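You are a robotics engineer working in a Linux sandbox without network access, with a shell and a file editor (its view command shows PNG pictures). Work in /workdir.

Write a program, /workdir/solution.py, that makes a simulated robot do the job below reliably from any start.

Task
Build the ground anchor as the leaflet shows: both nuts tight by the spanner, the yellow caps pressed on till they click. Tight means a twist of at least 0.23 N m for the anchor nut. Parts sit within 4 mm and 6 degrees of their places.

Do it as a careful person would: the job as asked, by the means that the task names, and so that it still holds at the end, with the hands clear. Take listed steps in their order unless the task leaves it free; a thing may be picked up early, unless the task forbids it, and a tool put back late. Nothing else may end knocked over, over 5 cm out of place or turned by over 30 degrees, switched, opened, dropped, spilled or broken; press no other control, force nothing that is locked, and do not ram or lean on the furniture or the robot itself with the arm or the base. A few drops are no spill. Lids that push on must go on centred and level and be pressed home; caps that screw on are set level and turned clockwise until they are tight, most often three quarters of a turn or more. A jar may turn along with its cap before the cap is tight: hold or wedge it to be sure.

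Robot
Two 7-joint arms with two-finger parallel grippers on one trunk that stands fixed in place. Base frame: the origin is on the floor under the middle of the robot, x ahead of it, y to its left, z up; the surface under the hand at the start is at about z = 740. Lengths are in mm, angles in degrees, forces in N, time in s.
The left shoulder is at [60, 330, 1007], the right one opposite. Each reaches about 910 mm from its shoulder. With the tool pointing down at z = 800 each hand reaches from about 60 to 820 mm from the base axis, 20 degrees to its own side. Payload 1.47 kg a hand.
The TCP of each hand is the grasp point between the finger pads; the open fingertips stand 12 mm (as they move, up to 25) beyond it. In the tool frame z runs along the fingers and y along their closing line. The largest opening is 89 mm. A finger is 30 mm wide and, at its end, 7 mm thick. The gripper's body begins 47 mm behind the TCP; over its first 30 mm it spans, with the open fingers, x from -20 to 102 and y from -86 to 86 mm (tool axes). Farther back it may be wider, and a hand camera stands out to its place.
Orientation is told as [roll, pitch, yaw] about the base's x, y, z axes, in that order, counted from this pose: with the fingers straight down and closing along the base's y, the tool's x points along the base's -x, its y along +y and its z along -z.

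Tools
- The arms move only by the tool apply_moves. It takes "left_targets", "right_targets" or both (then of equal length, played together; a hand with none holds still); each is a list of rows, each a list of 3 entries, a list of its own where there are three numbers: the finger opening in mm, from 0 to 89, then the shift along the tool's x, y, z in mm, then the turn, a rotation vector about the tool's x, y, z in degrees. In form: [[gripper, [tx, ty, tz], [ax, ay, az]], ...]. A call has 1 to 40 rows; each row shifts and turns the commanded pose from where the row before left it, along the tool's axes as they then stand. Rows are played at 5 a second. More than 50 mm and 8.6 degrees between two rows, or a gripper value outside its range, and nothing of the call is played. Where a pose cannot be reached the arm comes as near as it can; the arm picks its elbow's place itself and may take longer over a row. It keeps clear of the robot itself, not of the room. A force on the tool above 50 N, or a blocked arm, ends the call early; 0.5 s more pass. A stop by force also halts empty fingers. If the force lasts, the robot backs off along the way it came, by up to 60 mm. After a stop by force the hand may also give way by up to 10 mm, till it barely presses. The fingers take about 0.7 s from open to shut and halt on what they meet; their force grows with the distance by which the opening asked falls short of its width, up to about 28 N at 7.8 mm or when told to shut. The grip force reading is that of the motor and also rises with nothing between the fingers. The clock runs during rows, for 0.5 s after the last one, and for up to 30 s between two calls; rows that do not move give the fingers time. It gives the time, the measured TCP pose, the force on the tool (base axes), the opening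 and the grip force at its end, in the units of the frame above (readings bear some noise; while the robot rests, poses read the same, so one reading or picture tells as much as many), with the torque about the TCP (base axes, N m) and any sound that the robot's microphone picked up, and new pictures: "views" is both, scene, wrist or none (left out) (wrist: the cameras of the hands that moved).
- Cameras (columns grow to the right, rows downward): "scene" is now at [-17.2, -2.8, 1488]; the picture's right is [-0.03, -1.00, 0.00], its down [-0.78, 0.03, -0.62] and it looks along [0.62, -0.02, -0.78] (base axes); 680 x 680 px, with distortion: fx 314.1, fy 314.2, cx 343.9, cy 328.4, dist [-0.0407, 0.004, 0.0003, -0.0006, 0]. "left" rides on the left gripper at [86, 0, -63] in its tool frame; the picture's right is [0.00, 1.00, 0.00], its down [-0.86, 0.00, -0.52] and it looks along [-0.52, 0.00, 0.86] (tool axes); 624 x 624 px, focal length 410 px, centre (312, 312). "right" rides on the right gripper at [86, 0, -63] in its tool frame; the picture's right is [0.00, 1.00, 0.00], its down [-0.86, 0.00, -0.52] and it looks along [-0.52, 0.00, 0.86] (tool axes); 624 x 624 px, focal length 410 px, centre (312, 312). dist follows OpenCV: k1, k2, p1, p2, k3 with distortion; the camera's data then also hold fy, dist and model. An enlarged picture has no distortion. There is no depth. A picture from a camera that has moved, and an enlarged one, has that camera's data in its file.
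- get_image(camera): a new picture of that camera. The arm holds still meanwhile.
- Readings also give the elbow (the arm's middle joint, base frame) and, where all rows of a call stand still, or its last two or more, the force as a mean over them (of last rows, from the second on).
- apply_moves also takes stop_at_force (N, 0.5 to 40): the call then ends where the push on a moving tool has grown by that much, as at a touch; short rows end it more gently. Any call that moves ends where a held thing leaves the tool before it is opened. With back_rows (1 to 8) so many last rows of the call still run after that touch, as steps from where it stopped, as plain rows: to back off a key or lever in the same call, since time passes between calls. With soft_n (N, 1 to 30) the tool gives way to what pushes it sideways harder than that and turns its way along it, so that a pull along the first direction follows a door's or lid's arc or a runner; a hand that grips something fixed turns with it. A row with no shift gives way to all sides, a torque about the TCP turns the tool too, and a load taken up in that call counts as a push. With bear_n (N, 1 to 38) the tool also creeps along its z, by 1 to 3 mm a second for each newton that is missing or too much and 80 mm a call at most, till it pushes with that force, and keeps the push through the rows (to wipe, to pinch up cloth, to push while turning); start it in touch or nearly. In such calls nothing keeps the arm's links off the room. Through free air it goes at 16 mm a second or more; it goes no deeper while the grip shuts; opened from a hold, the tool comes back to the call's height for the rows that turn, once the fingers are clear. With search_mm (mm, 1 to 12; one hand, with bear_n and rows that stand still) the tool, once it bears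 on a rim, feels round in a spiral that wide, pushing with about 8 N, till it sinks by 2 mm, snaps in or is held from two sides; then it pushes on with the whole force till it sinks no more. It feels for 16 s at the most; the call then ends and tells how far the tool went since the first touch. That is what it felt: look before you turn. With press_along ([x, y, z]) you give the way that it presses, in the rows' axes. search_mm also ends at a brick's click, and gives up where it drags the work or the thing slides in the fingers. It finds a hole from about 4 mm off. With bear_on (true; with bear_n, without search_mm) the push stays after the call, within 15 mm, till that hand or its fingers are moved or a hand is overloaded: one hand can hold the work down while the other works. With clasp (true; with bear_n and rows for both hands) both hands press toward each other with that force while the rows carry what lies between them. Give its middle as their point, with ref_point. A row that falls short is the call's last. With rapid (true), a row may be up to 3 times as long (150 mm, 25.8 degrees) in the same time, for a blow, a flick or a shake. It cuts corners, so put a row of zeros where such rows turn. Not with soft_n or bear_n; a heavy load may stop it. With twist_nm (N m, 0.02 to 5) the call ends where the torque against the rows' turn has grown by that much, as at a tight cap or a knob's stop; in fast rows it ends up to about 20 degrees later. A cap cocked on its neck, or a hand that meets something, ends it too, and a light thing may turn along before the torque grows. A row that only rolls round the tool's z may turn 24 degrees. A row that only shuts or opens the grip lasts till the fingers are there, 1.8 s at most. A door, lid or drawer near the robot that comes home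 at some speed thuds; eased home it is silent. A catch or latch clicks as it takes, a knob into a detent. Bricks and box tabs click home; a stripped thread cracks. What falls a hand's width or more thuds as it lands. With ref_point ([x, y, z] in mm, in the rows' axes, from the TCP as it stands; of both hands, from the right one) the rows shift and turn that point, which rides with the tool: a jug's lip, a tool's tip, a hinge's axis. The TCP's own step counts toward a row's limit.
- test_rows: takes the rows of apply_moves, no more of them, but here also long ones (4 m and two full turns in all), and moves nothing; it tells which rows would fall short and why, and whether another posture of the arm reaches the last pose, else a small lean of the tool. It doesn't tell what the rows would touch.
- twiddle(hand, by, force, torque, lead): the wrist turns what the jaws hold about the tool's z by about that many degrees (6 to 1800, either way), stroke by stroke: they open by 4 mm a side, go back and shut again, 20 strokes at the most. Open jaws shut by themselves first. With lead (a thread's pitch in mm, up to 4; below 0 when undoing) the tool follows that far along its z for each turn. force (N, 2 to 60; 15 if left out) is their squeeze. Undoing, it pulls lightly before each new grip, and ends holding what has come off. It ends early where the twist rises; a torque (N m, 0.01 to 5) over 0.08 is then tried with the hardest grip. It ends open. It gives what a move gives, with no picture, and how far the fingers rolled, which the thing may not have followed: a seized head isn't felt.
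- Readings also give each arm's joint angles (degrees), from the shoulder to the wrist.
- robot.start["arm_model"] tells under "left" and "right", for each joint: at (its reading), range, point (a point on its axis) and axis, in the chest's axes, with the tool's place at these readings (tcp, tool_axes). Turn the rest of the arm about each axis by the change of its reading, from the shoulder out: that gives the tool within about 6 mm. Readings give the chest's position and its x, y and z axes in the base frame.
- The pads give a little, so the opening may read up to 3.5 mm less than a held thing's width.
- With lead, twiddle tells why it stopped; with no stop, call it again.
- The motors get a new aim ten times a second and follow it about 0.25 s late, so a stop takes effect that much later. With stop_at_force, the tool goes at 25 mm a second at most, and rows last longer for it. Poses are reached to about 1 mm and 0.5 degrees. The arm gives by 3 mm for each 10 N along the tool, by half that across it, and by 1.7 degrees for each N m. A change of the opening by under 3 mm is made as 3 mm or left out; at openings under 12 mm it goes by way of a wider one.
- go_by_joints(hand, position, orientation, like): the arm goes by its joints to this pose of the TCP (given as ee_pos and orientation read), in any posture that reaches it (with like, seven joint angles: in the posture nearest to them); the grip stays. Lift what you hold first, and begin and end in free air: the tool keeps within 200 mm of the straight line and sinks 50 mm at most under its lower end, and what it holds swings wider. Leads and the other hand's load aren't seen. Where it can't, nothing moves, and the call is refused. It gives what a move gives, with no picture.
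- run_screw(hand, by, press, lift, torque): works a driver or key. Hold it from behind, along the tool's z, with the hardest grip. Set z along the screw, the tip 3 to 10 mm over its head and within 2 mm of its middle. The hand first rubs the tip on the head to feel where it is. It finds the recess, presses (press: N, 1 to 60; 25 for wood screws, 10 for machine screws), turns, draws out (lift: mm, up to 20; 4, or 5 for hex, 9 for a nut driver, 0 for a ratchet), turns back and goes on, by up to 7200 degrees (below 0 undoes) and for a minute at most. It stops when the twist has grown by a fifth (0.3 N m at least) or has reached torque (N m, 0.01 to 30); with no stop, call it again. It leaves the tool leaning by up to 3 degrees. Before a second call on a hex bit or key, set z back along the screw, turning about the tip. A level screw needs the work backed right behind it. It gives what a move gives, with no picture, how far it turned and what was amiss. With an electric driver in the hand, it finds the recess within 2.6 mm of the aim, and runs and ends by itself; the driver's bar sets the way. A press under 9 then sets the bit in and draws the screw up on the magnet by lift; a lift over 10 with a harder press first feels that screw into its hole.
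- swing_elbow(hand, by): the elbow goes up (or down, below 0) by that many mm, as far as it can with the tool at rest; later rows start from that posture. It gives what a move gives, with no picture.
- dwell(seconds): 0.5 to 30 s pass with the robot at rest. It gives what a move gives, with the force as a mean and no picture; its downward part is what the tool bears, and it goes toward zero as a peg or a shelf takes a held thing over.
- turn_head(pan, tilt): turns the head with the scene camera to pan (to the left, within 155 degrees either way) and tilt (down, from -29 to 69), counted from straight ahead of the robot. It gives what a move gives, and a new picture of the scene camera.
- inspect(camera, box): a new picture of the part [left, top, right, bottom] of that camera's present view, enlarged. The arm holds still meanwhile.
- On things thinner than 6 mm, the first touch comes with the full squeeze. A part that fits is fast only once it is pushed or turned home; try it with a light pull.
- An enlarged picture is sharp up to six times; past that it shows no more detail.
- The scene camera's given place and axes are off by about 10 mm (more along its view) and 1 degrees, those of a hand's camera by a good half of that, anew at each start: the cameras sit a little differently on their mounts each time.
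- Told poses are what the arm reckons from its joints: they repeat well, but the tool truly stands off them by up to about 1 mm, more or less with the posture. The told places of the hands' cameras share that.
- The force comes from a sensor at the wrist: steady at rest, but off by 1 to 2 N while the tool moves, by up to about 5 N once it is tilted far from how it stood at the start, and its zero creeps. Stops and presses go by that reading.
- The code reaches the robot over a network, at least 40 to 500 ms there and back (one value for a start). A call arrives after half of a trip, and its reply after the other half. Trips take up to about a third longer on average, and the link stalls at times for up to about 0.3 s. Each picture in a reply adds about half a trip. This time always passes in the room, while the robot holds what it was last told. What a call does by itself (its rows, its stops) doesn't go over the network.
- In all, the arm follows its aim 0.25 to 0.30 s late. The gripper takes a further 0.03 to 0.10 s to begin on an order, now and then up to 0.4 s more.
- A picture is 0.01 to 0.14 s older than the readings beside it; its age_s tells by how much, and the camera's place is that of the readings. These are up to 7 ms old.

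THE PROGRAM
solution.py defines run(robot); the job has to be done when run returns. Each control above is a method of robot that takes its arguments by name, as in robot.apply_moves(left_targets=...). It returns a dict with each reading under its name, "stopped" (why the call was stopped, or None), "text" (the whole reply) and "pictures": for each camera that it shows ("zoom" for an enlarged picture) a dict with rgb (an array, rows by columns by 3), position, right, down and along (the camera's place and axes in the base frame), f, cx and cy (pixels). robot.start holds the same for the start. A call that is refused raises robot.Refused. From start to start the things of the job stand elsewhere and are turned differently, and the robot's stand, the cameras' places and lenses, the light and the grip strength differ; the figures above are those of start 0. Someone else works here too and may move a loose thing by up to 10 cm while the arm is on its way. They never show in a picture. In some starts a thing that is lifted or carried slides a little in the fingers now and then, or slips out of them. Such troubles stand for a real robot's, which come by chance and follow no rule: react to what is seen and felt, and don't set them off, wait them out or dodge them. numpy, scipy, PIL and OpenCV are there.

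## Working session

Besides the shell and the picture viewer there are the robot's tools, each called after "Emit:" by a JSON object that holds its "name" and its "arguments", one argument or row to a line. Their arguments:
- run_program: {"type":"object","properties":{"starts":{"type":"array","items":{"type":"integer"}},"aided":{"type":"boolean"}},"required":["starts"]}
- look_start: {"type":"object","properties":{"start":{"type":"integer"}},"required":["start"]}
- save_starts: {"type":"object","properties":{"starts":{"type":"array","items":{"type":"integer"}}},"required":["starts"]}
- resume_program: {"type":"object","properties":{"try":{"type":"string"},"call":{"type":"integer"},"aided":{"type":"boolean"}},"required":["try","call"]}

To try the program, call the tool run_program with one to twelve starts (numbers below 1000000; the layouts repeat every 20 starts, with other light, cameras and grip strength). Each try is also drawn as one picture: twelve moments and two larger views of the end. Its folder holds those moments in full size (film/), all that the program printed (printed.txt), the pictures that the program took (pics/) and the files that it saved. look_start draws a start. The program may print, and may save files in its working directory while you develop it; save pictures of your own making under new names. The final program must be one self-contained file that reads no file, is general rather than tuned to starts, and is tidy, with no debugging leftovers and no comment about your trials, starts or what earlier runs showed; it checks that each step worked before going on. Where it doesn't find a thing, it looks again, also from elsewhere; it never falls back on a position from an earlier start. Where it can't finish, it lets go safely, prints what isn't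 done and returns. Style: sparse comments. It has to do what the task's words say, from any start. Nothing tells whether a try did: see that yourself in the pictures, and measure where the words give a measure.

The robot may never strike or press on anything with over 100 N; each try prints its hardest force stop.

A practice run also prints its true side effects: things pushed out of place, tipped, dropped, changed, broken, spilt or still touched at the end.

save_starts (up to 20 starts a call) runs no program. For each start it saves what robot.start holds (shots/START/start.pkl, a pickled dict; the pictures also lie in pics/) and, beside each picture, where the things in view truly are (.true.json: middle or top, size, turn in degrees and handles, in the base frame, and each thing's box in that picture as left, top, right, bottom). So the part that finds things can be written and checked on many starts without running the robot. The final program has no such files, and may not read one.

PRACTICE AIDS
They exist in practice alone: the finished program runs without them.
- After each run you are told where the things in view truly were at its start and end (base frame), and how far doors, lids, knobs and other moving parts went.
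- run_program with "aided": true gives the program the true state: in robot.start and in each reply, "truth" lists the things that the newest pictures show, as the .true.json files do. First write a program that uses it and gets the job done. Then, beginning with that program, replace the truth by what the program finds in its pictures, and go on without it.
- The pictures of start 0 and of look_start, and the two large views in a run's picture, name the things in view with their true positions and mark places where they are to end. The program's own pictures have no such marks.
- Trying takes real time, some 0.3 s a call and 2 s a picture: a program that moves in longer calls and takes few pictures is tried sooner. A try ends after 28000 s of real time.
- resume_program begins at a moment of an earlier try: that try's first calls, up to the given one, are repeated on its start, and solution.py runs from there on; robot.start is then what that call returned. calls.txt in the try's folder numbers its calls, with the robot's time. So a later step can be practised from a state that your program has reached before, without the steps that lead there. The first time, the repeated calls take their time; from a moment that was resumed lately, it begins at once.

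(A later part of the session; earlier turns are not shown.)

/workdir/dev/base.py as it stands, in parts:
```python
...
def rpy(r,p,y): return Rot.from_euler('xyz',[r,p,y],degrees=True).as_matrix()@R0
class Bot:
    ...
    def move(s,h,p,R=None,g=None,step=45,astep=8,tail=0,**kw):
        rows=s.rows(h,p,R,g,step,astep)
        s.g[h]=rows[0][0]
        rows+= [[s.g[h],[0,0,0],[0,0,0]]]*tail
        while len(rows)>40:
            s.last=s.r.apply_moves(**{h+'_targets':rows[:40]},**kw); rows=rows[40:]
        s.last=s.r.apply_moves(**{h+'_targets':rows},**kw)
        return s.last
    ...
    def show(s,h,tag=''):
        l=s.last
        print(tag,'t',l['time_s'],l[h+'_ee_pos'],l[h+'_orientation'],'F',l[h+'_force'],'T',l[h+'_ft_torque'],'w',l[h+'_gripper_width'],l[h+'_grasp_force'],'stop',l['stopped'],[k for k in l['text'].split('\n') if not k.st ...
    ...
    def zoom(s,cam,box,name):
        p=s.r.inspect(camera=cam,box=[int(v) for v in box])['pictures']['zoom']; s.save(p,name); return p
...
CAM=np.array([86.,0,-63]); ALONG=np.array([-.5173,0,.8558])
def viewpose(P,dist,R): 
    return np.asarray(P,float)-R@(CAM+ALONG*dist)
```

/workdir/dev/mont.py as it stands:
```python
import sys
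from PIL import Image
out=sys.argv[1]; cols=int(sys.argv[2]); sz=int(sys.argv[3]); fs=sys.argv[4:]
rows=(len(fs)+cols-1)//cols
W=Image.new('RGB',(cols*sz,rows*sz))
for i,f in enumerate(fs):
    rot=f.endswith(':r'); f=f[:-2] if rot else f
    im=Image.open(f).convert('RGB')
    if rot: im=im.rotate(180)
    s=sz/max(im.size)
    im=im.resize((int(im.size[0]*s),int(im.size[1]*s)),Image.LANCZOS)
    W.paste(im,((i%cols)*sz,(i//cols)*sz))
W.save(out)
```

```bash
cd /workdir; cat $(ls -d runs/* | tail -1)/printed.txt
```

```text
x.2 cmd [-0.2  0.   0. ] [0. 0. 0.] err [ 0.2 -0.2  0. ] [0. 0. 0.]
x.2 cmd [-0.4  0.   0. ] [0. 0. 0.] err [ 0.4 -0.2  0. ] [0. 0. 0.]
x.2 cmd [-0.6  0.   0. ] [0. 0. 0.] err [ 0.6 -0.2  0. ] [0. 0. 0.]
x.2 cmd [-0.8  0.   0. ] [0. 0. 0.] err [-0.2  0.  -0.1] [0. 0. 0.]
x.2 cmd [-1.  0.  0.] [0. 0. 0.] err [ 0.   0.  -0.1] [0. 0. 0.]
x.2 cmd [-1.2  0.   0. ] [0. 0. 0.] err [ 0.2  0.  -0.1] [0. 0. 0.]
x.2 cmd [-1.4  0.   0. ] [0. 0. 0.] err [ 0.4  0.  -0.1] [0. 0. 0.]
x.2 cmd [-1.6  0.   0. ] [0. 0. 0.] err [ 0.6  0.  -0.1] [0. 0. 0.]
y3.3 cmd [-1.6  3.3  0. ] [0. 0. 0.] err [-0.6 -0.1 -0.5] [-0.1  0.   0. ]
y3.3 cmd [-1.6  6.6  0. ] [0. 0. 0.] err [ 0.  -0.1 -0.3] [-0.1  0.   0. ]
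y3.3 cmd [-1.6  9.9  0. ] [0. 0. 0.] err [ 0.2 -0.2  0.2] [0. 0. 0.]
y3.3 cmd [-1.6 13.2  0. ] [0. 0. 0.] err [ 0.2 -0.3  0. ] [-0.1  0.   0. ]
1.3 cmd [-2.9 14.5 -1.3] [0. 0. 0.] err [ 0.4 -0.2  0.3] [0. 0. 0.]
1.3 cmd [-4.2 15.8 -2.6] [0. 0. 0.] err [-0.5 -0.2 -0.5] [-0.1  0.   0.1]
1.3 cmd [-5.5 17.1 -3.9] [0. 0. 0.] err [ 0.  -0.4 -0.2] [0. 0. 0.]
1.3 cmd [-6.8 18.4 -5.2] [0. 0. 0.] err [ 0.  -0.2  0.3] [0. 0. 0.]
2.3 cmd [-4.5 15.8 -7.4] [0. 0. 0.] err [0.3 0.2 0.1] [0. 0. 0.]
2.3 cmd [-2.2 13.2 -9.6] [0. 0. 0.] err [-0.5 -0.2 -0.1] [0. 0. 0.]
2.3 cmd [  0.1  10.6 -11.8] [0. 0. 0.] err [-0.7  0.3 -0. ] [-0.1  0.1  0.1]
2.3 cmd [  2.4   8.  -14. ] [0. 0. 0.] err [-0.1  0.2  0.1] [0. 0. 0.]
there-back cmd [  2.1   8.3 -14.3] [0. 0. 0.] err [-0.2  0.2  0.2] [0. 0. 0.]
there-back cmd [  1.8   8.6 -14.6] [0. 0. 0.] err [-0.3  0.2  0.1] [0.  0.  0.1]
there-back cmd [  1.5   8.9 -14.9] [0. 0. 0.] err [-0.1  0.9  0.2] [0.  0.  0.1]
there-wait-back cmd [  1.2   9.2 -15.2] [0. 0. 0.] err [-0.1 -0.1  0.1] [0. 0. 0.]
there-wait-back cmd [  0.9   9.5 -15.5] [0. 0. 0.] err [-0.2  0.1  0.3] [0. 0. 0.]
there-wait-back cmd [  0.6   9.8 -15.8] [0. 0. 0.] err [-0.1 -0.  -0.2] [0. 0. 0.]
z5+.3 cmd [  0.3  10.1 -10.8] [0. 0. 0.] err [ 0.1 -0.1 -0. ] [0. 0. 0.]
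z5+.3 cmd [ 0.  10.4 -5.8] [0. 0. 0.] err [0.4 0.3 0.5] [0. 0. 0.]
z5+.3 cmd [-0.3 10.7 -0.8] [0. 0. 0.] err [-0.5 -0.2  0.2] [0. 0. 0.]
3x z5+.3 cmd [ -1.2  11.6 -15.8] [0. 0. 0.] err [-0.3 -0.6 -0.6] [-0.1  0.1  0. ]
3x z5+.3 cmd [ -2.1  12.5 -30.8] [0. 0. 0.] err [ 0.2  0.2 -0. ] [-0.1  0.   0. ]
3x z5+.3 cmd [ -3.   13.4 -45.8] [0. 0. 0.] err [-0.3 -0.1 -0.1] [-0.1  0.   0. ]
yaw.15 cmd [ -3.   13.4 -45.8] [ 0.    0.   -0.15] err [-0.4 -0.   0.2] [ 0.    0.   -0.35]
yaw.15 cmd [ -3.   13.4 -45.8] [ 0.   0.  -0.3] err [-0.4 -0.   0.1] [ 0.   0.  -0.2]
yaw.15 cmd [ -3.   13.4 -45.8] [ 0.    0.   -0.45] err [-0.4 -0.   0.1] [ 0.    0.   -0.05]
yaw.15 cmd [ -3.   13.4 -45.8] [ 0.   0.  -0.6] err [-0.4 -0.   0.1] [0.  0.  0.1]
yaw.15 cmd [ -3.   13.4 -45.8] [ 0.    0.   -0.75] err [-0.4 -0.   0.1] [ 0.    0.   -0.25]
yaw1.15 cmd [ -3.   13.4 -45.8] [ 0.   0.  -1.9] err [-0.4 -0.   0.1] [ 0.   0.  -0.1]
yaw1.15 cmd [ -3.   13.4 -45.8] [ 0.    0.   -3.05] err [-0.4 -0.   0.1] [-0.1   0.   -0.15]
yaw1.15 cmd [ -3.   13.4 -45.8] [ 0.   0.  -4.2] err [-0.4 -0.1 -0. ] [-0.1  0.  -0. ]
yaw-2.1 cmd [ -3.   13.4 -45.8] [ 0.   0.  -2.1] err [-0.4 -0.1 -0.1] [-0.1  0.  -0.1]
yaw-2.1 cmd [ -3.   13.4 -45.8] [0. 0. 0.] err [-0.7  0.1 -0.1] [ 0.   0.1 -0.2]
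force z5+.3 cmd [ -3.3  13.7 -40.8] [0. 0. 0.] err [0.5 0.5 0.5] [-0.1  0.  -0.2]
force z5+.3 cmd [ -3.6  14.  -35.8] [0. 0. 0.] err [ 0.3 -0.   0.6] [ 0.   0.  -0.2]
force z5+.3 cmd [ -3.9  14.3 -30.8] [0. 0. 0.] err [ 0.2  0.1 -0.5] [-0.1  0.  -0.2]
force .3 cmd [ -4.2  14.6 -30.8] [0. 0. 0.] err [ 0.1 -0.5 -0.2] [-0.1  0.  -0.2]
force .3 cmd [ -4.5  14.9 -30.8] [0. 0. 0.] err [ 0.6  0.3 -0.2] [-0.1  0.  -0.2]
force .3 cmd [ -4.8  15.2 -30.8] [0. 0. 0.] err [-0.1 -0.1 -0. ] [-0.1  0.  -0.2]
10.3 cmd [-15.1  25.5 -20.5] [0. 0. 0.] err [ 0.1 -0.4  0. ] [ 0.1 -0.1 -0.2]
10.3 cmd [-25.4  35.8 -10.2] [0. 0. 0.] err [-0.2  0.6  0.3] [ 0.1  0.  -0.2]
10.3 cmd [-35.7  46.1   0.1] [0. 0. 0.] err [-0.4 -0.3 -0.1] [ 0.1 -0.1 -0.2]
0 cmd [-35.7  46.1   0.1] [0. 0. 0.] err [-0.3 -0.3 -0.1] [ 0.1 -0.1 -0.2]
0 cmd [-35.7  46.1   0.1] [0. 0. 0.] err [-0.3 -0.3 -0.1] [ 0.1 -0.1 -0.2]
0 cmd [-35.7  46.1   0.1] [0. 0. 0.] err [-0.3 -0.3 -0.1] [ 0.1 -0.1 -0.2]
```

```bash
cd /workdir/runs/003_start2; python3 ../../dev/mont.py /workdir/pics/a.png 3 624 left00z.png left01z.png left03z.png left07z.png left09z.png right07z.png
```

```text
(no output)
```

View /workdir/pics/a.png

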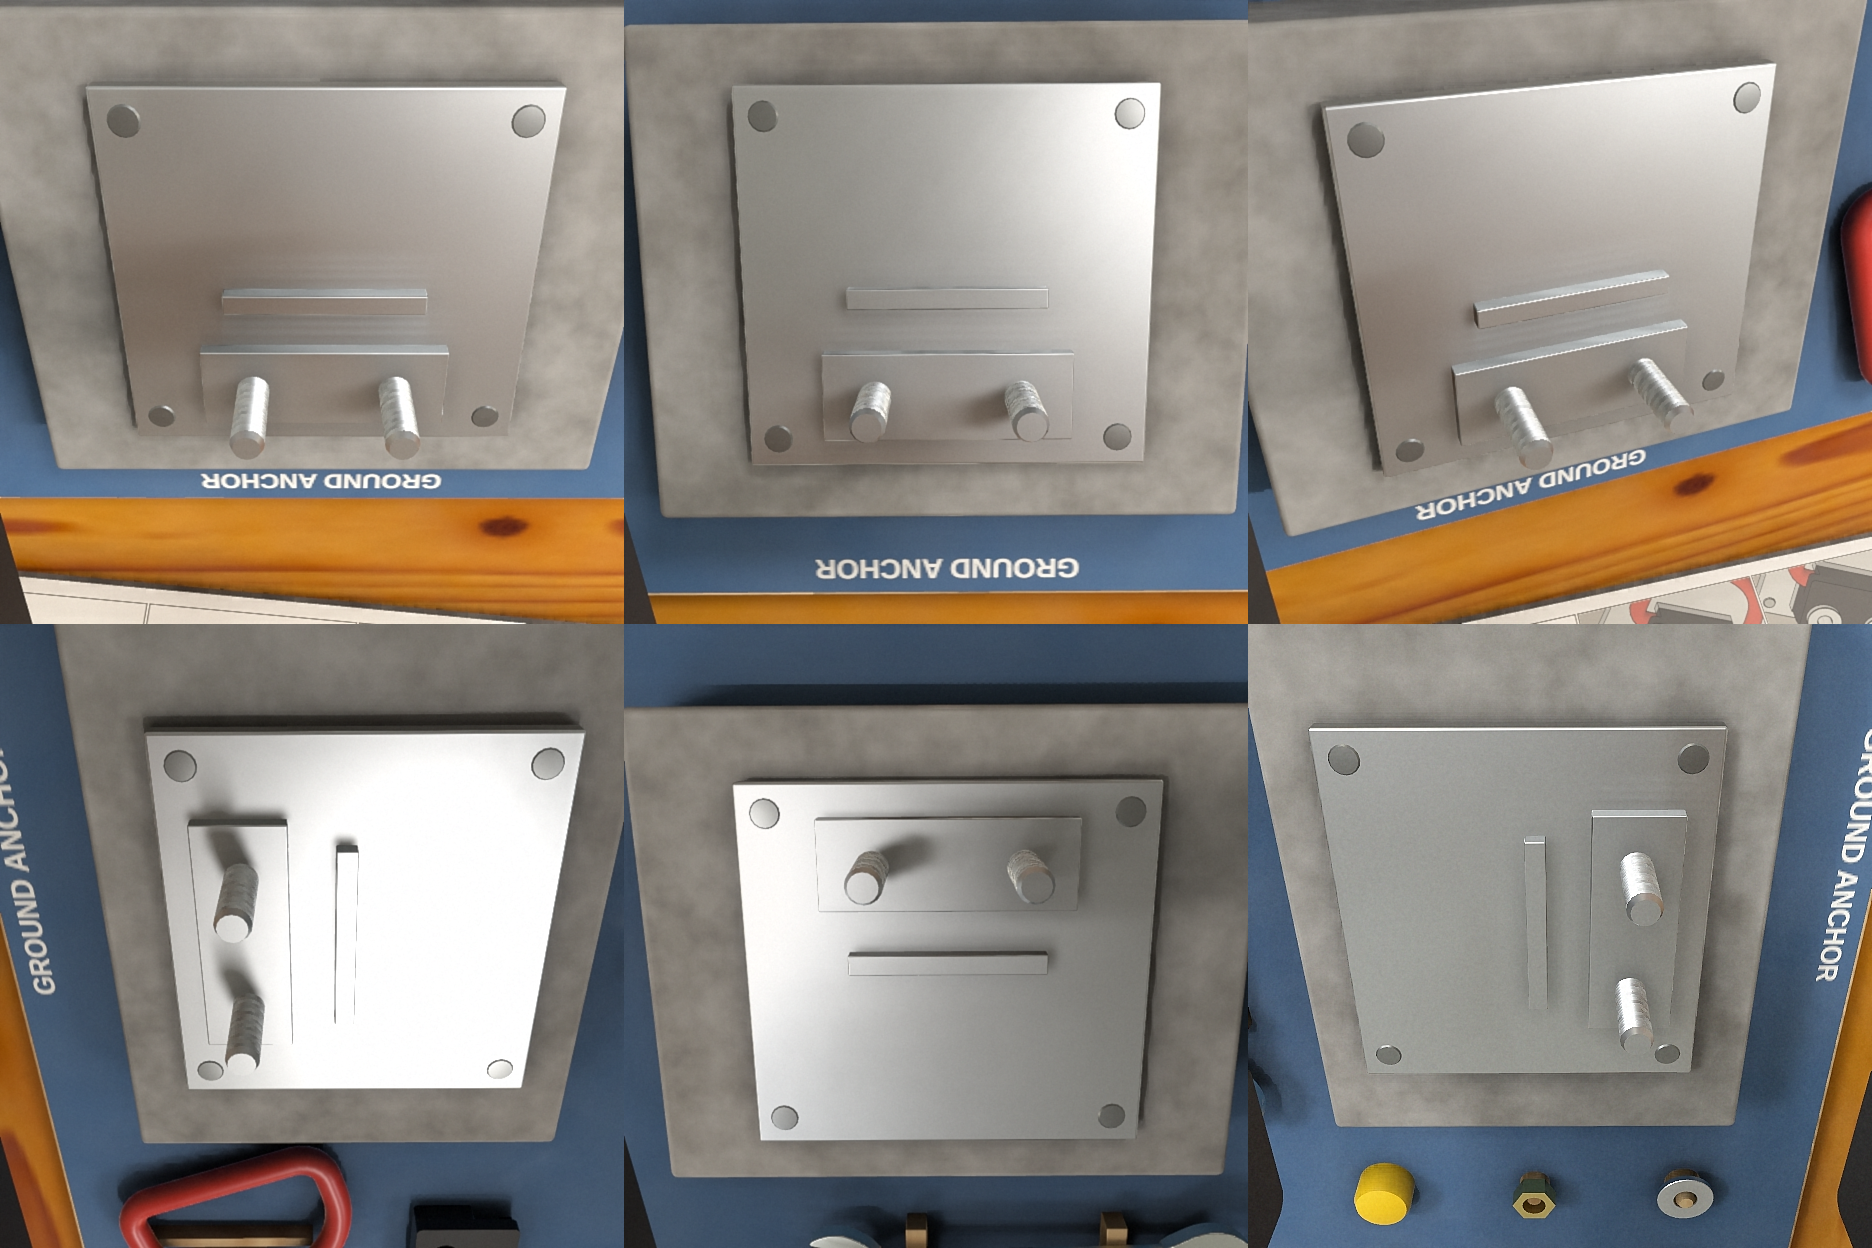

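```bash
cd /workdir/runs/002_start2; for f in pics/006_left.json pics/007_zoom.json pics/008_zoom.json pics/003_scene.json pics/004_zoom.json; do cat $f; echo; done
cd /workdir/runs/003_start2; cat > /tmp/a.py <<'EOF'
import sys; sys.path.insert(0,'/workdir/dev')
from base import *
from scipy.optimize import least_squares
np.set_printoptions(precision=2,suppress=True,linewidth=200)
# rivets: near-right(-x,-y), near-left(-x,+y), far-right, far-left ; stud tops right,left; plate corners
obs={'left00z':[(123,120),(529,121),(161,416),(485,416),(247,445),(402,445),(86,87),(567,88),None,None],
'left01z':[(762-624,116),(1129-624,113),(778-624,438),(1117-624,436),(866-624,427),(1030-624,426),(733-624,85),(1160-624,83),(752-624,464),(1143-624,460)],
'left03z':[(1365-1248,140),(1747-1248,97),(1409-1248,450),(1713-1248,380),(1535-1248,455),None,(1323-1248,108),(1776-1248,64),None,None],
'left07z':[(548,763-624),(500,1068-624),(180,766-624),(210,1070-624),(232,928-624),(242,1064-624),(584,732-624),(521,1087-624),(146,733-624),(189,1088-624)],
'left09z':[(1111-624,1116-624),(785-624,1117-624),(1131-624,811-624),(764-624,813-624),(1036-624,888-624),(863-624,889-624),(1135-624,1138-624),(762-624,1140-624),(1163-624,780-624),(734-624,785-624)]}
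P={k:pickle.load(open(k+'.pkl','rb')) for k in obs}
def res(x):
    r=[]
    for k,o in obs.items():
        p=P[k]; C=np.stack([p['right'],p['down'],p['along']],1)
        pos=p['position']+C@x[:3]; C=C@Rot.from_rotvec(x[3:6],degrees=True).as_matrix()
        for j,u in enumerate(o):
            if u is None: continue
            d=C.T@(x[6+3*j:9+3*j]-pos)
            r+=[p['cx']+p['f']*d[0]/d[2]-u[0],p['cy']+p['f']*d[1]/d[2]-u[1]]
    return np.array(r)
x=np.r_[np.zeros(6),np.tile([412,20,790],10)]
s=least_squares(res,x,loss='soft_l1'); print(s.x[:6]); print(s.x[6:].reshape(-1,3)); print(np.std(s.fun))
EOF
python3 /tmp/a.py
```

```text
{"position": [393.2, 26.7, 1032.5], "right": [0.0046, 1.0, -0.0028], "down": [0.484, 0.0003, 0.8751], "along": [0.8751, -0.0054, -0.484], "f": 410.1, "cx": 312.0, "cy": 312.0, "age_s": 0.064}
{"position": [393.2, 26.7, 1032.5], "right": [0.0042, 1.0, -0.0032], "down": [0.4842, 0.0007, 0.875], "along": [0.875, -0.0052, -0.4841], "f": 825.5, "cx": 587.8, "cy": 366.3, "age_s": 0.062}
{"position": [393.2, 26.7, 1032.6], "right": [0.0042, 1.0, -0.0031], "down": [0.4841, 0.0007, 0.8751], "along": [0.8751, -0.0052, -0.4841], "f": 825.5, "cx": 24.2, "cy": 366.3, "age_s": 0.084}
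{"position": [-11.3, -5.4, 1496.5], "right": [-0.0601, -0.9982, 0.0], "down": [-0.7201, 0.0433, -0.6926], "along": [0.6913, -0.0416, -0.7214], "f": 299.0, "cx": 343.9, "cy": 328.4, "fy": 299.1, "dist": [-0.0407, 0.004, 0.0003, -0.0006, 0], "model": "radial", "age_s": 0.072}
{"position": [-11.3, -5.4, 1496.5], "right": [-0.0601, -0.9982, 0.0], "down": [-0.7201, 0.0433, -0.6926], "along": [0.6913, -0.0416, -0.7214], "f": 1117.2, "cx": 430.6, "cy": 448.0, "age_s": 0.08}
[ -2.9   -0.45 -17.17   0.17  -0.17  -0.03]
[[357.92 -37.93 792.26]
 [357.76  77.67 792.24]
 [464.88 -37.81 792.34]
 [464.81  77.97 792.17]
 [448.27  -3.91 827.48]
 [448.11  43.87 828.08]
 [348.72 -46.99 791.77]
 [348.62  86.77 792.15]
 [474.26 -47.26 791.81]
 [473.48  86.99 791.95]]
0.6389638438934117
```

```bash
cd /workdir; cat > dev/dv.py <<'EOF'
import sys; sys.path.insert(0,'/workdir/dev')
from base import *
from scipy.optimize import least_squares
from scipy import ndimage as ndi
np.set_printoptions(precision=2,suppress=True,linewidth=200)
def load(n):
    p=pickle.load(open(n+'.pkl','rb')); p['rgb']=cv2.imread(n+'.png')[:,:,::-1].copy(); return p
class V:
    def __init__(s,p,he=np.zeros(6),mode='cam',hand=None):
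        C=np.stack([p['right'],p['down'],p['along']],1); C=Rot.from_matrix(C).as_matrix()
        pos=np.array(p['position'],float)
        if mode=='tcp':
            M=np.stack([[0,1,0],[-.8558,0,-.5173],[-.5173,0,.8558]],1)
            pos=np.array(p['last'][hand+'_ee_pos'])+C@M.T@CAM
        s.pos=pos+C@he[:3]; s.C=C@Rot.from_rotvec(he[3:6],degrees=True).as_matrix()
        s.f=p['f']; s.c=np.array([p['cx'],p['cy']]); s.rgb=p['rgb']
    def px(s,P):
        d=(np.asarray(P,float)-s.pos)@s.C
        return s.c+s.f*d[...,:2]/d[...,2:]-.5
    def hit(s,u,z):
        u=np.asarray(u,float)+.5
        d=np.concatenate([(u-s.c)/s.f,np.ones(u.shape[:-1]+(1,))],-1)@s.C.T
        return s.pos+d*((z-s.pos[2])/d[...,2:])
    def sample(s,P):
        u=s.px(P).astype(np.float32)
        return cv2.remap(s.rgb.astype(np.float32),u[...,0],u[...,1],cv2.INTER_LINEAR,borderMode=cv2.BORDER_REPLICATE)
    def top(s,c,hx,hy,mm):
        gx,gy=np.meshgrid(np.arange(-hx,hx+1e-6,mm),np.arange(-hy,hy+1e-6,mm),indexing='ij')
        return s.sample(np.stack([c[0]-gx,c[1]-gy,np.full_like(gx,c[2])],-1))
def circle(v,c,r,span,mm=.25):
    h=span+r+2
    im=cv2.GaussianBlur(v.top(c,h,h,mm).mean(2),(0,0),1)
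    gy,gx=np.gradient(im); g=gx+1j*gy; m=abs(g); w=g*g/(m*m+1e-9)*np.sqrt(m)
    n=int(r/mm+4); Y,X=np.mgrid[-n:n+1,-n:n+1]; rr=np.hypot(X,Y)+1e-9
    k=np.exp(-.5*((rr-r/mm)/1.3)**2)*((X+1j*Y)/rr)**2; k/=abs(k).sum()
    sc=cv2.filter2D(w.real,-1,k.real)+cv2.filter2D(w.imag,-1,k.imag)
    e=int((r+2)/mm); sc[:e]=sc[-e:]=0; sc[:,:e]=sc[:,-e:]=0
    i,j=np.unravel_index(sc.argmax(),sc.shape)
    pk=lambda a:.5*(a[0]-a[2])/(a[0]-2*a[1]+a[2])
    return np.array([c[0]+h-(i+pk(sc[i-1:i+2,j]))*mm,c[1]+h-(j+pk(sc[i,j-1:j+2]))*mm,c[2]]),sc[i,j]
EOF
cd runs/003_start2; cat > /tmp/a.py <<'EOF'
import sys; sys.path.insert(0,'/workdir/dev')
from dv import *
for h in ('left','right'):
  Ps=[load(f'{h}{k:02d}z') for k in range(13)]
  x=np.r_[np.zeros(6),412.5,20,792,0,50,54]
  def riv(x):
    c,s=np.cos(np.radians(x[9])),np.sin(np.radians(x[9]))
    return np.array([[x[6]+c*a*x[10]-s*b*x[11],x[7]+s*a*x[10]+c*b*x[11],x[8]] for a in(-1,1) for b in(-1,1)])
  for it,span in enumerate((14,3,3)):
    obs=[]
    for p in Ps:
        v=V(p,x[:6]); o=[]
        for q in riv(x):
            c,s=max((circle(v,q,r,span) for r in (4.25,4.5,4.75)),key=lambda t:t[1]); o.append(v.px(c))
        obs.append(o)
    for mode in ('tcp','cam'):
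        def res(x): return np.concatenate([(V(p,x[:6],mode,h).hit(o,x[8])-riv(x))[:,:2].ravel() for p,o in zip(Ps,obs)])
        s=least_squares(res,x,loss='cauchy',f_scale=.3)
        print(h,mode,s.x,np.median(abs(s.fun)).round(3),np.std(s.fun).round(3))
    x=s.x
  print(s.fun.reshape(13,8))
  pickle.dump(x,open(f'/tmp/he_{h}.pkl','wb'))
  print([ (r,np.mean([circle(V(p,x[:6]),q,r,1)[1] for p in Ps for q in riv(x)]).round(2)) for r in (4,4.25,4.5,4.75,5)])
EOF
python3 /tmp/a.py
```

```text
left tcp [ -3.02  -0.26   3.31   0.28  -0.12   0.34 411.48  19.65 792.67  -0.21  48.94  52.94] 0.145 0.238
left cam [ -3.15  -0.06   3.05   0.25  -0.05   0.17 412.37  19.92 793.13  -0.03  48.96  52.98] 0.095 0.205
left tcp [ -3.1   -0.19   3.02   0.31  -0.09  -0.02 411.44  19.65 792.39   0.16  49.01  53.06] 0.113 0.207
left cam [ -3.24  -0.01   2.88   0.28  -0.03  -0.09 412.34  19.93 792.85   0.24  49.03  53.07] 0.081 0.179
left tcp [ -3.1   -0.2    3.01   0.31  -0.09  -0.02 411.45  19.65 792.4    0.16  49.02  53.06] 0.11 0.204
left cam [ -3.24  -0.01   2.88   0.28  -0.03  -0.1  412.34  19.93 792.85   0.25  49.03  53.07] 0.078 0.176
[[ 0.23  0.04 -0.04  0.22  0.51 -0.12 -0.06  0.17]
 [ 0.   -0.07  0.02  0.05  0.21 -0.21  0.02  0.03]
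 [ 0.54 -0.1  -0.14  0.11 -0.02  0.17 -0.1   0.04]
 [-0.31  0.25 -0.19  0.01 -0.44  0.15 -0.24 -0.05]
 [ 0.21  0.13  0.55 -0.14  0.27  0.16  0.2   0.02]
 [-0.07  0.18 -0.02  0.05  0.57 -0.54 -0.1  -0.08]
 [-0.06  0.04 -0.02 -0.04 -0.14  0.01  0.04 -0.06]
 [-0.23  0.1  -0.15  0.08 -0.19  0.02 -0.12  0.07]
 [ 0.03  0.07  0.03  0.04  0.05  0.01  0.09  0.02]
 [-0.05 -0.01  0.06 -0.02  0.07 -0.08  0.15 -0.13]
 [-0.01  0.02  0.04  0.03  0.01 -0.03  0.11  0.02]
 [ 0.17 -0.36 -0.01 -0.17 -0.11 -0.1  -0.05 -0.21]
 [ 0.27 -0.23 -0.08 -0.02 -0.07 -0.04 -0.05 -0.09]]
[(4, np.float32(2.56)), (4.25, np.float32(2.8)), (4.5, np.float32(2.92)), (4.75, np.float32(2.54)), (5, np.float32(1.78))]
right tcp [ -0.84   6.36  -5.84   0.46   0.33   0.01 410.38  19.53 792.64   0.17  48.69  52.73] 0.12 0.201
right cam [ -0.88   6.75  -6.1    0.46   0.35   0.03 409.98  19.21 792.86   0.15  48.65  52.69] 0.139 0.222
right tcp [ -0.89   6.32  -6.64   0.45   0.35  -0.02 410.34  19.51 792.68   0.19  48.88  52.91] 0.128 0.247
right cam [ -0.96   6.7   -6.86   0.45   0.37   0.04 409.95  19.21 792.89   0.13  48.83  52.87] 0.162 0.264
right tcp [ -0.88   6.26  -6.34   0.44   0.34   0.13 410.37  19.54 792.7    0.06  48.82  52.85] 0.125 0.25
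right cam [ -0.95   6.6   -6.45   0.42   0.36   0.18 409.99  19.23 792.92  -0.    48.75  52.79] 0.163 0.269
[[ 0.19 -0.21 -0.05 -0.06  0.01  0.03 -0.35 -0.1 ]
 [-0.33  0.51 -0.31  0.71 -0.08  0.39 -0.15  0.54]
 [ 0.71 -0.41  0.38 -0.57 -0.22 -0.04 -0.22 -0.36]
 [-0.19  0.02 -0.33 -0.05 -0.62  0.19 -0.67 -0.05]
 [-0.04  0.01  0.16  0.02  0.37 -0.04  0.07  0.06]
 [-0.06  0.   -0.16  0.2  -0.34  0.02 -0.12 -0.23]
 [-0.02  0.32 -0.08  0.16  0.45 -0.17  0.41 -0.05]
 [ 0.22  0.01  0.09 -0.    0.42 -0.1   0.42 -0.33]
 [-0.06 -0.03  0.04 -0.03  0.07 -0.18  0.02  0.01]
 [-0.49  0.29 -0.14  0.32 -0.25  0.27 -0.16  0.28]
 [ 0.09  0.45 -0.03  0.21  0.1   0.24  0.21 -0.08]
 [ 0.26 -0.48  0.06 -0.03  0.36 -0.26  0.   -0.16]
 [ 0.4  -0.2   0.07  0.05  0.4  -0.07 -0.02  0.04]]
[(4, np.float32(2.63)), (4.25, np.float32(2.84)), (4.5, np.float32(2.94)), (4.75, np.float32(2.43)), (5, np.float32(1.65))]
```

```bash
cd /workdir; cat >> dev/dv.py <<'EOF'
def seg(a,b,n=12,m=.1):
    a,b=np.array(a,float),np.array(b,float); t=np.linspace(m,1-m,n)[:,None]
    return a+t*(b-a),np.tile((b-a)/np.linalg.norm(b-a),(n,1))
def arc(c,r,n=24,a0=0,a1=360):
    a=np.radians(np.linspace(a0,a1,n,endpoint=(a1-a0)<360))
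    return np.array(c,float)+r*np.stack([np.cos(a),np.sin(a),0*a],1),np.stack([-np.sin(a),np.cos(a),0*a],1)
def poly(pts,z,n=12,m=.1):
    return [seg([*pts[i],z],[*pts[(i+1)%len(pts)],z],n,m) for i in range(len(pts))]
def rect(x0,x1,y0,y1,z,n=12,m=.1): return poly([(x0,y0),(x1,y0),(x1,y1),(x0,y1)],z,n,m)
def cat(l): return np.concatenate([a for a,_ in l]),np.concatenate([b for _,b in l])
def place(PT,x,y,z,yaw):
    R=Rot.from_euler('z',yaw,degrees=True).as_matrix(); return PT[0]@R.T+[x,y,z],PT[1]@R.T
def edges(v,P,T,span,img=None):
    u=v.px(P); t=v.px(P+.05*T)-u; t/=np.linalg.norm(t,axis=1)[:,None]; n=np.stack([t[:,1],-t[:,0]],1)
    s=np.arange(-span-1,span+1.01,.5)
    im=cv2.GaussianBlur((v.rgb if img is None else img).astype(np.float32),(0,0),.8)
    pr=0
    for o in(-2,-1,0,1,2):
        g=(u[:,None]+s[None,:,None]*n[:,None]+o*t[:,None]).astype(np.float32)
        pr=pr+cv2.remap(im,g[...,0],g[...,1],cv2.INTER_LINEAR,borderMode=cv2.BORDER_REPLICATE)/5
    d=pr[:,2:]-pr[:,:-2]; d=np.linalg.norm(d,axis=2) if d.ndim==3 else abs(d); s=s[1:-1]
    k=(d*np.exp(-.5*(s/span)**2))[:,1:-1].argmax(1)+1; i=np.arange(len(k))
    a,b,c=d[i,k-1],d[i,k],d[i,k+1]
    off=s[k]+.5*np.clip(.5*(a-c)/np.minimum(a-2*b+c,-1e-6),-1,1)
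    w=np.clip(b/8,0,1)*((u>3)&(u<620)).all(1)
    return u+off[:,None]*n,n,w
def fit(vs,model,x,spans,feat=None,fs=.7):
    x=np.array(x,float)
    for sp in spans:
        ob=[edges(v,*model(x,v),sp,None if feat is None else feat(v.rgb)) for v in vs]
        def res(x): return np.concatenate([((v.px(model(x,v)[0])-u)*n).sum(1)*w for v,(u,n,w) in zip(vs,ob)])
        s=least_squares(res,x,loss='cauchy',f_scale=max(fs,sp/5)); x=s.x
    return x,np.median(abs(s.fun))
def draw(v,P,scale=1,col=(0,255,0)):
    im=cv2.resize(v.rgb,None,fx=scale,fy=scale,interpolation=cv2.INTER_CUBIC)
    for u in v.px(P): cv2.circle(im,tuple(np.round(((u+.5)*scale-.5)*8).astype(int).tolist()),8,col,-1,cv2.LINE_AA,3)
    return im
def out(ims,name='/workdir/pics/a.png',cols=3):
    H=max(i.shape[0] for i in ims); W=max(i.shape[1] for i in ims); rows=(len(ims)+cols-1)//cols; cols=min(cols,len(ims))
    M=np.zeros((rows*H,cols*W,3),np.uint8)
    for k,i in enumerate(ims):
        if i.ndim==2: i=np.dstack([i]*3)
        M[(k//cols)*H:(k//cols)*H+i.shape[0],(k%cols)*W:(k%cols)*W+i.shape[1]]=np.clip(i,0,255)
    cv2.imwrite(name,M[:,:,::-1])
EOF
cd runs/003_start2; cat > /tmp/a.py <<'EOF'
import sys; sys.path.insert(0,'/workdir/dev')
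from dv import *
he=pickle.load(open('/tmp/he_left.pkl','rb'))
vs=[V(load(f'left{k:02d}z'),he[:6]) for k in range(13)]
# refine each view on the rivets
RIV=np.array([[a*49,b*53,0] for a in(-1,1) for b in(-1,1)],float)
for v in vs:
    W=place((RIV,RIV),*he[6:10])[0]
    u=[v.px(circle(v,q,4.5,2)[0]) for q in W]
    Rz=Rot.from_euler('z',he[9],degrees=True).as_matrix()
    v.pos=Rz.T@(v.pos-he[6:9]); v.C=Rz.T@v.C
    p0=v.pos.copy()
    def r(x): v.pos=p0+x; return (v.px(RIV)-u).ravel()
    r(least_squares(r,np.zeros(3),loss='soft_l1',f_scale=.5).x)
def F(name,m,x,sp=(10,6,3,2),vs=vs):
    x,e=fit(vs,m,x,sp); print(name,x,e.round(2)); return m(x,None)[0]
A=[F('plate',lambda x,v:cat(rect(*x)),[-57,57,-61,61,0]),
F('pad',lambda x,v:cat(rect(*x)),[19,48,-37,37,4]),
F('ridge',lambda x,v:cat(rect(*x)),[-1,5,-29,29,4]),
F('studtop',lambda x,v:cat([arc([x[0],x[1],x[3]],x[4]),arc([x[0],x[2],x[3]],x[4])]),[33,-22,22,33,3.7],(6,3,2,2)),
]
vf=[V(load(f'left{k:02d}f'),he[:6]) for k in range(13)]
for a,b in zip(vf,vs): a.pos=b.pos; a.C=b.C
A.append(F('slab',lambda x,v:cat(rect(*x)),[-77,77,-95,95,-6],(8,5,3,2),vf))
A=np.concatenate(A)
out([draw(vs[k],A) for k in(0,7,9)])
EOF
python3 /tmp/a.py
```

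```text
plate [-57.65  57.41 -61.98  61.78  -0.59] 0.29
pad [ 21.08  47.55 -37.87  37.99   5.21] 0.34
ridge [  1.56   1.56 -29.77  29.84   5.01] 0.32
studtop [ 34.01 -22.08  21.97  33.31   3.98] 0.23
slab [-75.89  78.78 -94.74  94.86  -7.37] 0.17
```

View /workdir/pics/a.png

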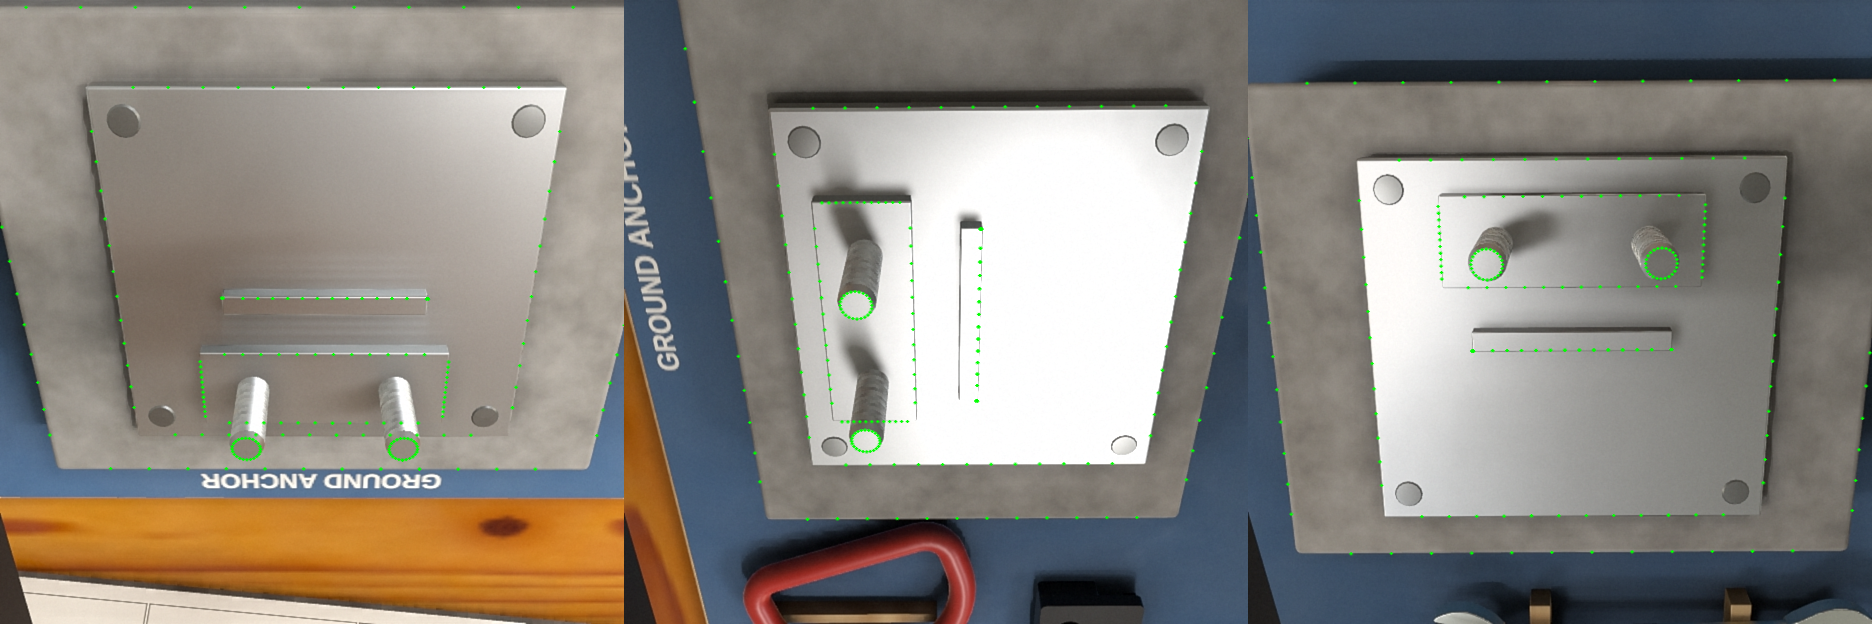

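```bash
cd /workdir/runs/002_start2; cat > /tmp/a.py <<'EOF'
import sys; sys.path.insert(0,'/workdir/dev')
from dv import *
HL=np.array([-3.1,-0.2,3.01,0.31,-0.09,-0.02]); HR=np.array([-0.88,6.26,-6.34,0.44,0.34,0.1])
def L(n): return V(load(n),HL,'tcp','left')
def grid(im,mm,step=10):
    im=np.ascontiguousarray(im.clip(0,255).astype(np.uint8)); H,W=im.shape[:2]; o=im.copy()
    for k in range(-20,21):
        y=int(round((H-1)/2+k*step/mm)); x=int(round((W-1)/2+k*step/mm))
        cv2.line(o,(0,y),(W,y),(0,255,0) if k else (255,255,0),1); cv2.line(o,(x,0),(x,H),(0,255,0) if k else (255,255,0),1)
    return cv2.addWeighted(im,.65,o,.35,0)
ims=[]
v=L('ringz'); ims.append(grid(v.top([457.4,195.7,763],60,60,.2),.2))
v=L('clampz'); ims.append(grid(v.top([355.4,229.7,765],48,48,.16),.16))
v=L('spannerz'); ims.append(grid(v.top([280.4,-77,767],30,30,.1),.1,5))
out(ims)
v=L('clampz')
def F(name,m,x,sp=(10,6,3,2),vs=None):
    x,e=fit(vs,m,x,sp); print(name,x,e.round(2)); return m(x,None)[0]
F('clamp',lambda x,v:cat(rect(*x,765)),[332,378,192,268],vs=[v])
F('holes',lambda x,v:cat([arc([x[0],x[1],765],x[3]),arc([x[0],x[2],765],x[3])]),[365,208,252,5.5],vs=[v])
def Rr(n): return V(load(n),HR,'tcp','right')
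F('washer',lambda x,v:cat([arc([x[0],x[1],762],x[2]),arc([x[0],x[1],762],x[3])]),[479.5,-215.5,13,5.5],(20,10,5,3),vs=[Rr('washerz')])
F('captop',lambda x,v:arc([x[0],x[1],768],x[2]),[339.5,-215.5,11.5],(20,10,5,3),vs=[Rr('capz')])
def hexa(x,v):
    r=x[2]/2/np.cos(np.pi/6); return cat(poly([(x[0]+r*np.cos(a),x[1]+r*np.sin(a)) for a in np.arange(6)*np.pi/3],765)+[arc([x[0],x[1],765],x[3])])
F('nut',hexa,[409.5,-215.5,17,5.2],(20,10,5,3),vs=[Rr('nutz')])
EOF
python3 /tmp/a.py
```

```text
clamp [332.   378.9  192.31 267.95] 0.22
holes [365.01 208.2  252.1    5.47] 0.23
washer [ 478.84 -215.91   12.89    5.3 ] 0.16
captop [ 337.65 -215.88   11.28] 0.15
nut [ 408.88 -215.65   16.97    5.31] 0.08
```

View /workdir/pics/a.png

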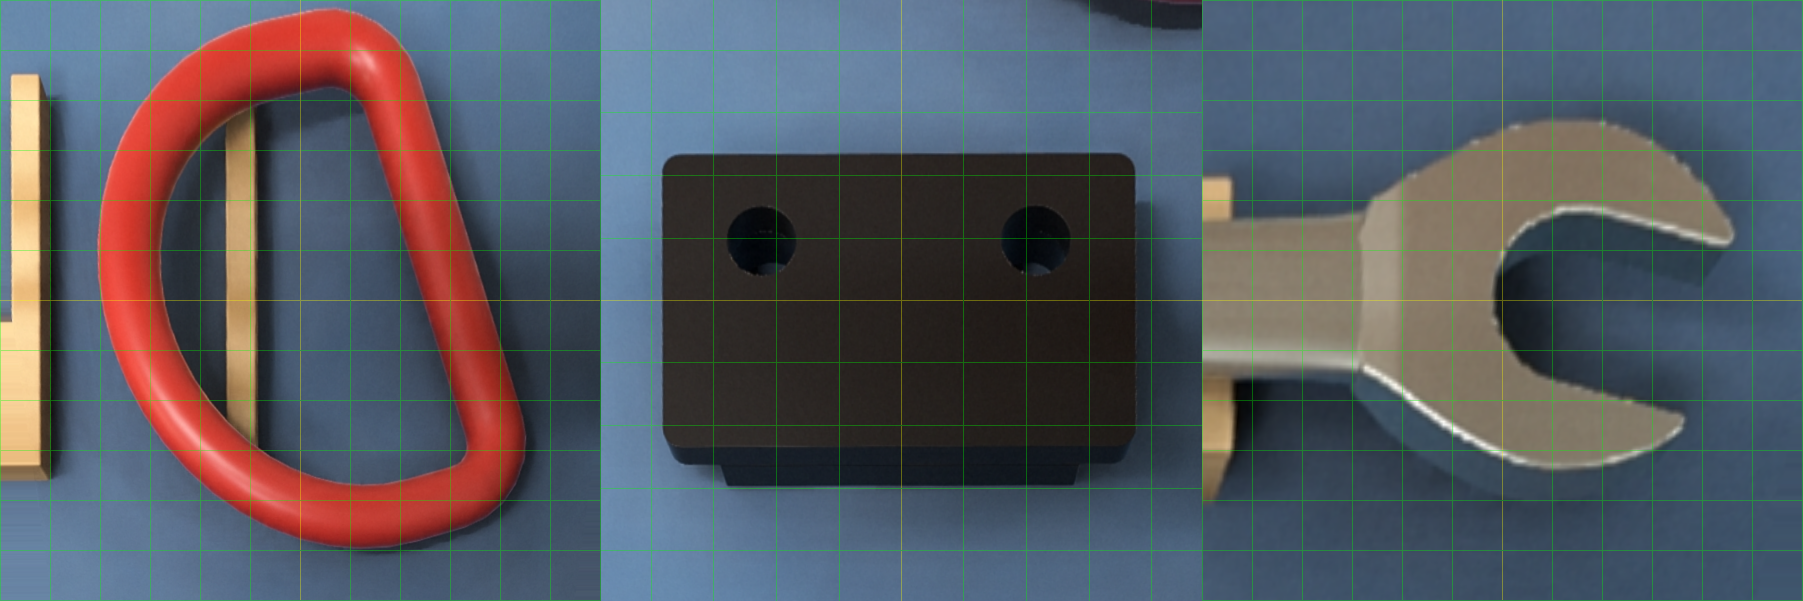

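```bash
cd /workdir; cat dev/base.py > solution.py; cat >> solution.py <<'EOF'
def run(robot):
    b=Bot(robot)
    b.move('right',[330,-420,1050],rpy(0,0,0))
    h='left'; R=rpy(0,0,0)
    b.move(h,[290,240,850],R)
    for g in (89,76,60,47,34,26,17,12,0):
        b.move(h,[285,240,790],R,g=g,tail=3)
        b.move(h,[285,240,755],R,g=g,step=1.0,stop_at_force=3)
        b.show(h,f'g{g}')
        b.last=robot.dwell(seconds=.5); b.show(h,'   ')
    b.move(h,[300,240,900],R,g=89)
    k=0
    for (r,p,y) in [(0,30,0),(0,0,60),(0,10,130),(0,0,-40)]:
        for n,S,w in (('ring',[457,196,763],68),('clamp',[355,230,760],50)):
            R=rpy(r,p,y); b.move(h,viewpose(S,200,R),R,tail=1); w=410*w/200
            b.zoom(h,[312-w,312-w,312+w,312+w],f'{n}{k}')
        k+=1
    b.move(h,[330,420,1050],rpy(0,0,0))
    h='right';k=0
    for (r,p,y) in [(0,30,0),(0,0,0),(0,10,-90),(0,10,-180),(0,10,-270)]:
        for n,S,w in (('jaw',[280,-80,767],26),('span',[280,-11,767],95),('cap',[340,-215,760],22)):
            R=rpy(r,p,y); d=200 if n=='span' else 170; b.move(h,viewpose(S,d,R),R,tail=1); w=410*w/d
            b.zoom(h,[312-w,312-w,312+w,312+w],f'{n}{k}')
        k+=1
    b.move(h,[330,-300,1000],rpy(0,0,-140));b.move(h,[330,-300,1000],rpy(0,0,0))
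    b.move('left',[380,150,1000],rpy(0,0,90))
    R=Rot.from_euler('z',90,degrees=True).as_matrix()@rpy(0,-55,0)
    b.move(h,[330,-300,1000],rpy(0,0,40))
    b.move(h,viewpose([380,150,1030],400,R),R); b.show(h)
    for g in (89,55,34,17):
        b.move('left',[380,150,1000],rpy(0,0,90),g=g,tail=4)
        b.zoom(h,[200,200,424,424],f'fg{g}')
        pickle.dump(b.last,open(f'fg{g}.last','wb'))
EOF
```

```text
(no output)
```

Emit:
{"name": "run_program", "arguments": {
  "starts": [2]
}}

```text
start 2: the program ran to its end; ended at 162 s after 90 calls; force stops 0; side effects: none; picture: runs/005_start2/film.png
truly, at the start (base frame, mm): anchor ring middle [457.0, 196.0, 763.0], turned -162.0 degrees; ring clamp middle [355.0, 230.0, 758.0], turned -90.0 degrees; thick washer middle [480.0, -145.0, 760.0], turned -90.0 degrees; thick washer middle [480.0, -215.0, 760.0], turned -90.0 degrees; anchor nut middle [410.0, -145.0, 761.0], turned -90.0 degrees; nut cap middle [340.0, -145.0, 759.0], turned -90.0 degrees; anchor nut middle [410.0, -215.0, 761.0], turned -90.0 degrees; nut cap middle [340.0, -215.0, 759.0], turned -90.0 degrees; anchor slab middle [412.0, 20.0, 789.0], turned -90.0 degrees; ground anchor board middle [390.0, 20.0, 752.0], turned -90.0 degrees; fitting spanner middle [280.0, -11.0, 764.0], turned -90.0 degrees; anchor leaflet middle [712.0, 26.0, 873.0], turned -98.0 degrees
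truly, at the end (base frame, mm): anchor ring middle [457.0, 196.0, 763.0], turned -162.0 degrees; ring clamp middle [328.0, 179.0, 758.0], turned -91.0 degrees; thick washer middle [480.0, -145.0, 760.0], turned -90.0 degrees; thick washer middle [480.0, -215.0, 760.0], turned -90.0 degrees; anchor nut middle [410.0, -145.0, 761.0], turned -90.0 degrees; nut cap middle [340.0, -145.0, 759.0], turned -90.0 degrees; anchor nut middle [410.0, -215.0, 761.0], turned -90.0 degrees; nut cap middle [340.0, -215.0, 759.0], turned -90.0 degrees; anchor slab middle [412.0, 20.0, 789.0], turned -90.0 degrees; ground anchor board middle [390.0, 20.0, 752.0], turned -90.0 degrees; fitting spanner middle [280.0, -11.0, 764.0], turned -90.0 degrees; anchor leaflet middle [712.0, 26.0, 873.0], turned -98.0 degrees
rn about the tool's z of: [60.0, -340.0]", "stopped in row 16 (left hand): the force on the tool changed by as much as was asked; the commanded pose now lies on the row's line, as far along as the tool got"]
    t 50.9 [284.8, 239.6, 776.3] [0.1, -0.1, 0.0] F [-0.3, -0.1, 0.4] T [0.02, -0.04, 0.0] w 26.0 0.1 stop None []
g17 t 56.5 [285.1, 240.1, 776.4] [0.0, 0.2, 0.1] F [-0.6, 0.0, 1.3] T [0.0, -0.04, -0.01] w 16.7 0.0 stop stopped in row 16 (left hand): the force on the tool changed by as much as was asked; the commanded pose now lies on the row's line, as far along as the tool got ["left joints allow a turn about the tool's z of: [60.0, -340.0]", "stopped in row 16 (left hand): the force on the tool changed by as much as was asked; the commanded pose now lies on the row's line, as far along as the tool got"]
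    t 57.7 [285.2, 240.1, 776.4] [0.0, 0.2, 0.1] F [-0.3, 0.0, 0.7] T [-0.01, -0.05, 0.0] w 16.7 0.1 stop None []
g12 t 63.5 [284.6, 240.1, 776.3] [0.0, -0.1, -0.2] F [-0.2, -0.1, 0.9] T [0.04, 0.02, 0.0] w 12.0 0.0 stop stopped in row 17 (left hand): the force on the tool changed by as much as was asked; the commanded pose now lies on the row's line, as far along as the tool got ["left joints allow a turn about the tool's z of: [60.0, -340.0]", "stopped in row 17 (left hand): the force on the tool changed by as much as was asked; the commanded pose now lies on the row's line, as far along as the tool got"]
    t 64.7 [284.8, 240.1, 776.3] [-0.1, -0.1, -0.2] F [0.3, -0.1, 0.5] T [0.01, 0.04, 0.0] w 12.0 0.1 stop None []
g0 t 70.5 [285.3, 239.8, 775.6] [0.0, -0.1, 0.3] F [0.0, -0.1, 0.4] T [0.02, 0.0, 0.0] w 0.0 22.7 stop stopped in row 17 (left hand): the force on the tool changed by as much as was asked; the commanded pose now lies on the row's line, as far along as the tool got ["left joints allow a turn about the tool's z of: [60.0, -340.0]", "stopped in row 17 (left hand): the force on the tool changed by as much as was asked; the commanded pose now lies on the row's line, as far along as the tool got"]
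    t 71.7 [285.3, 239.8, 775.5] [0.0, -0.1, 0.3] F [-0.2, 0.0, 0.2] T [0.0, -0.03, -0.01] w 0.0 22.6 stop None []
 t 153.4 [365.1, -191.6, 1065.1] [6.9, -38.6, 71.1] F [0.1, 0.8, 0.1] T [-0.08, 0.0, -0.01] w 88.7 0.0 stop None ['right hand out of reach, approached as far as the arm can: row 8 (row 8: joint 2, 7 at its end (1 is at the shoulder); short by 16.0 mm and 7.0 degrees)', "right joints allow a turn about the tool's z of: [360.0, 0.0]"]
```

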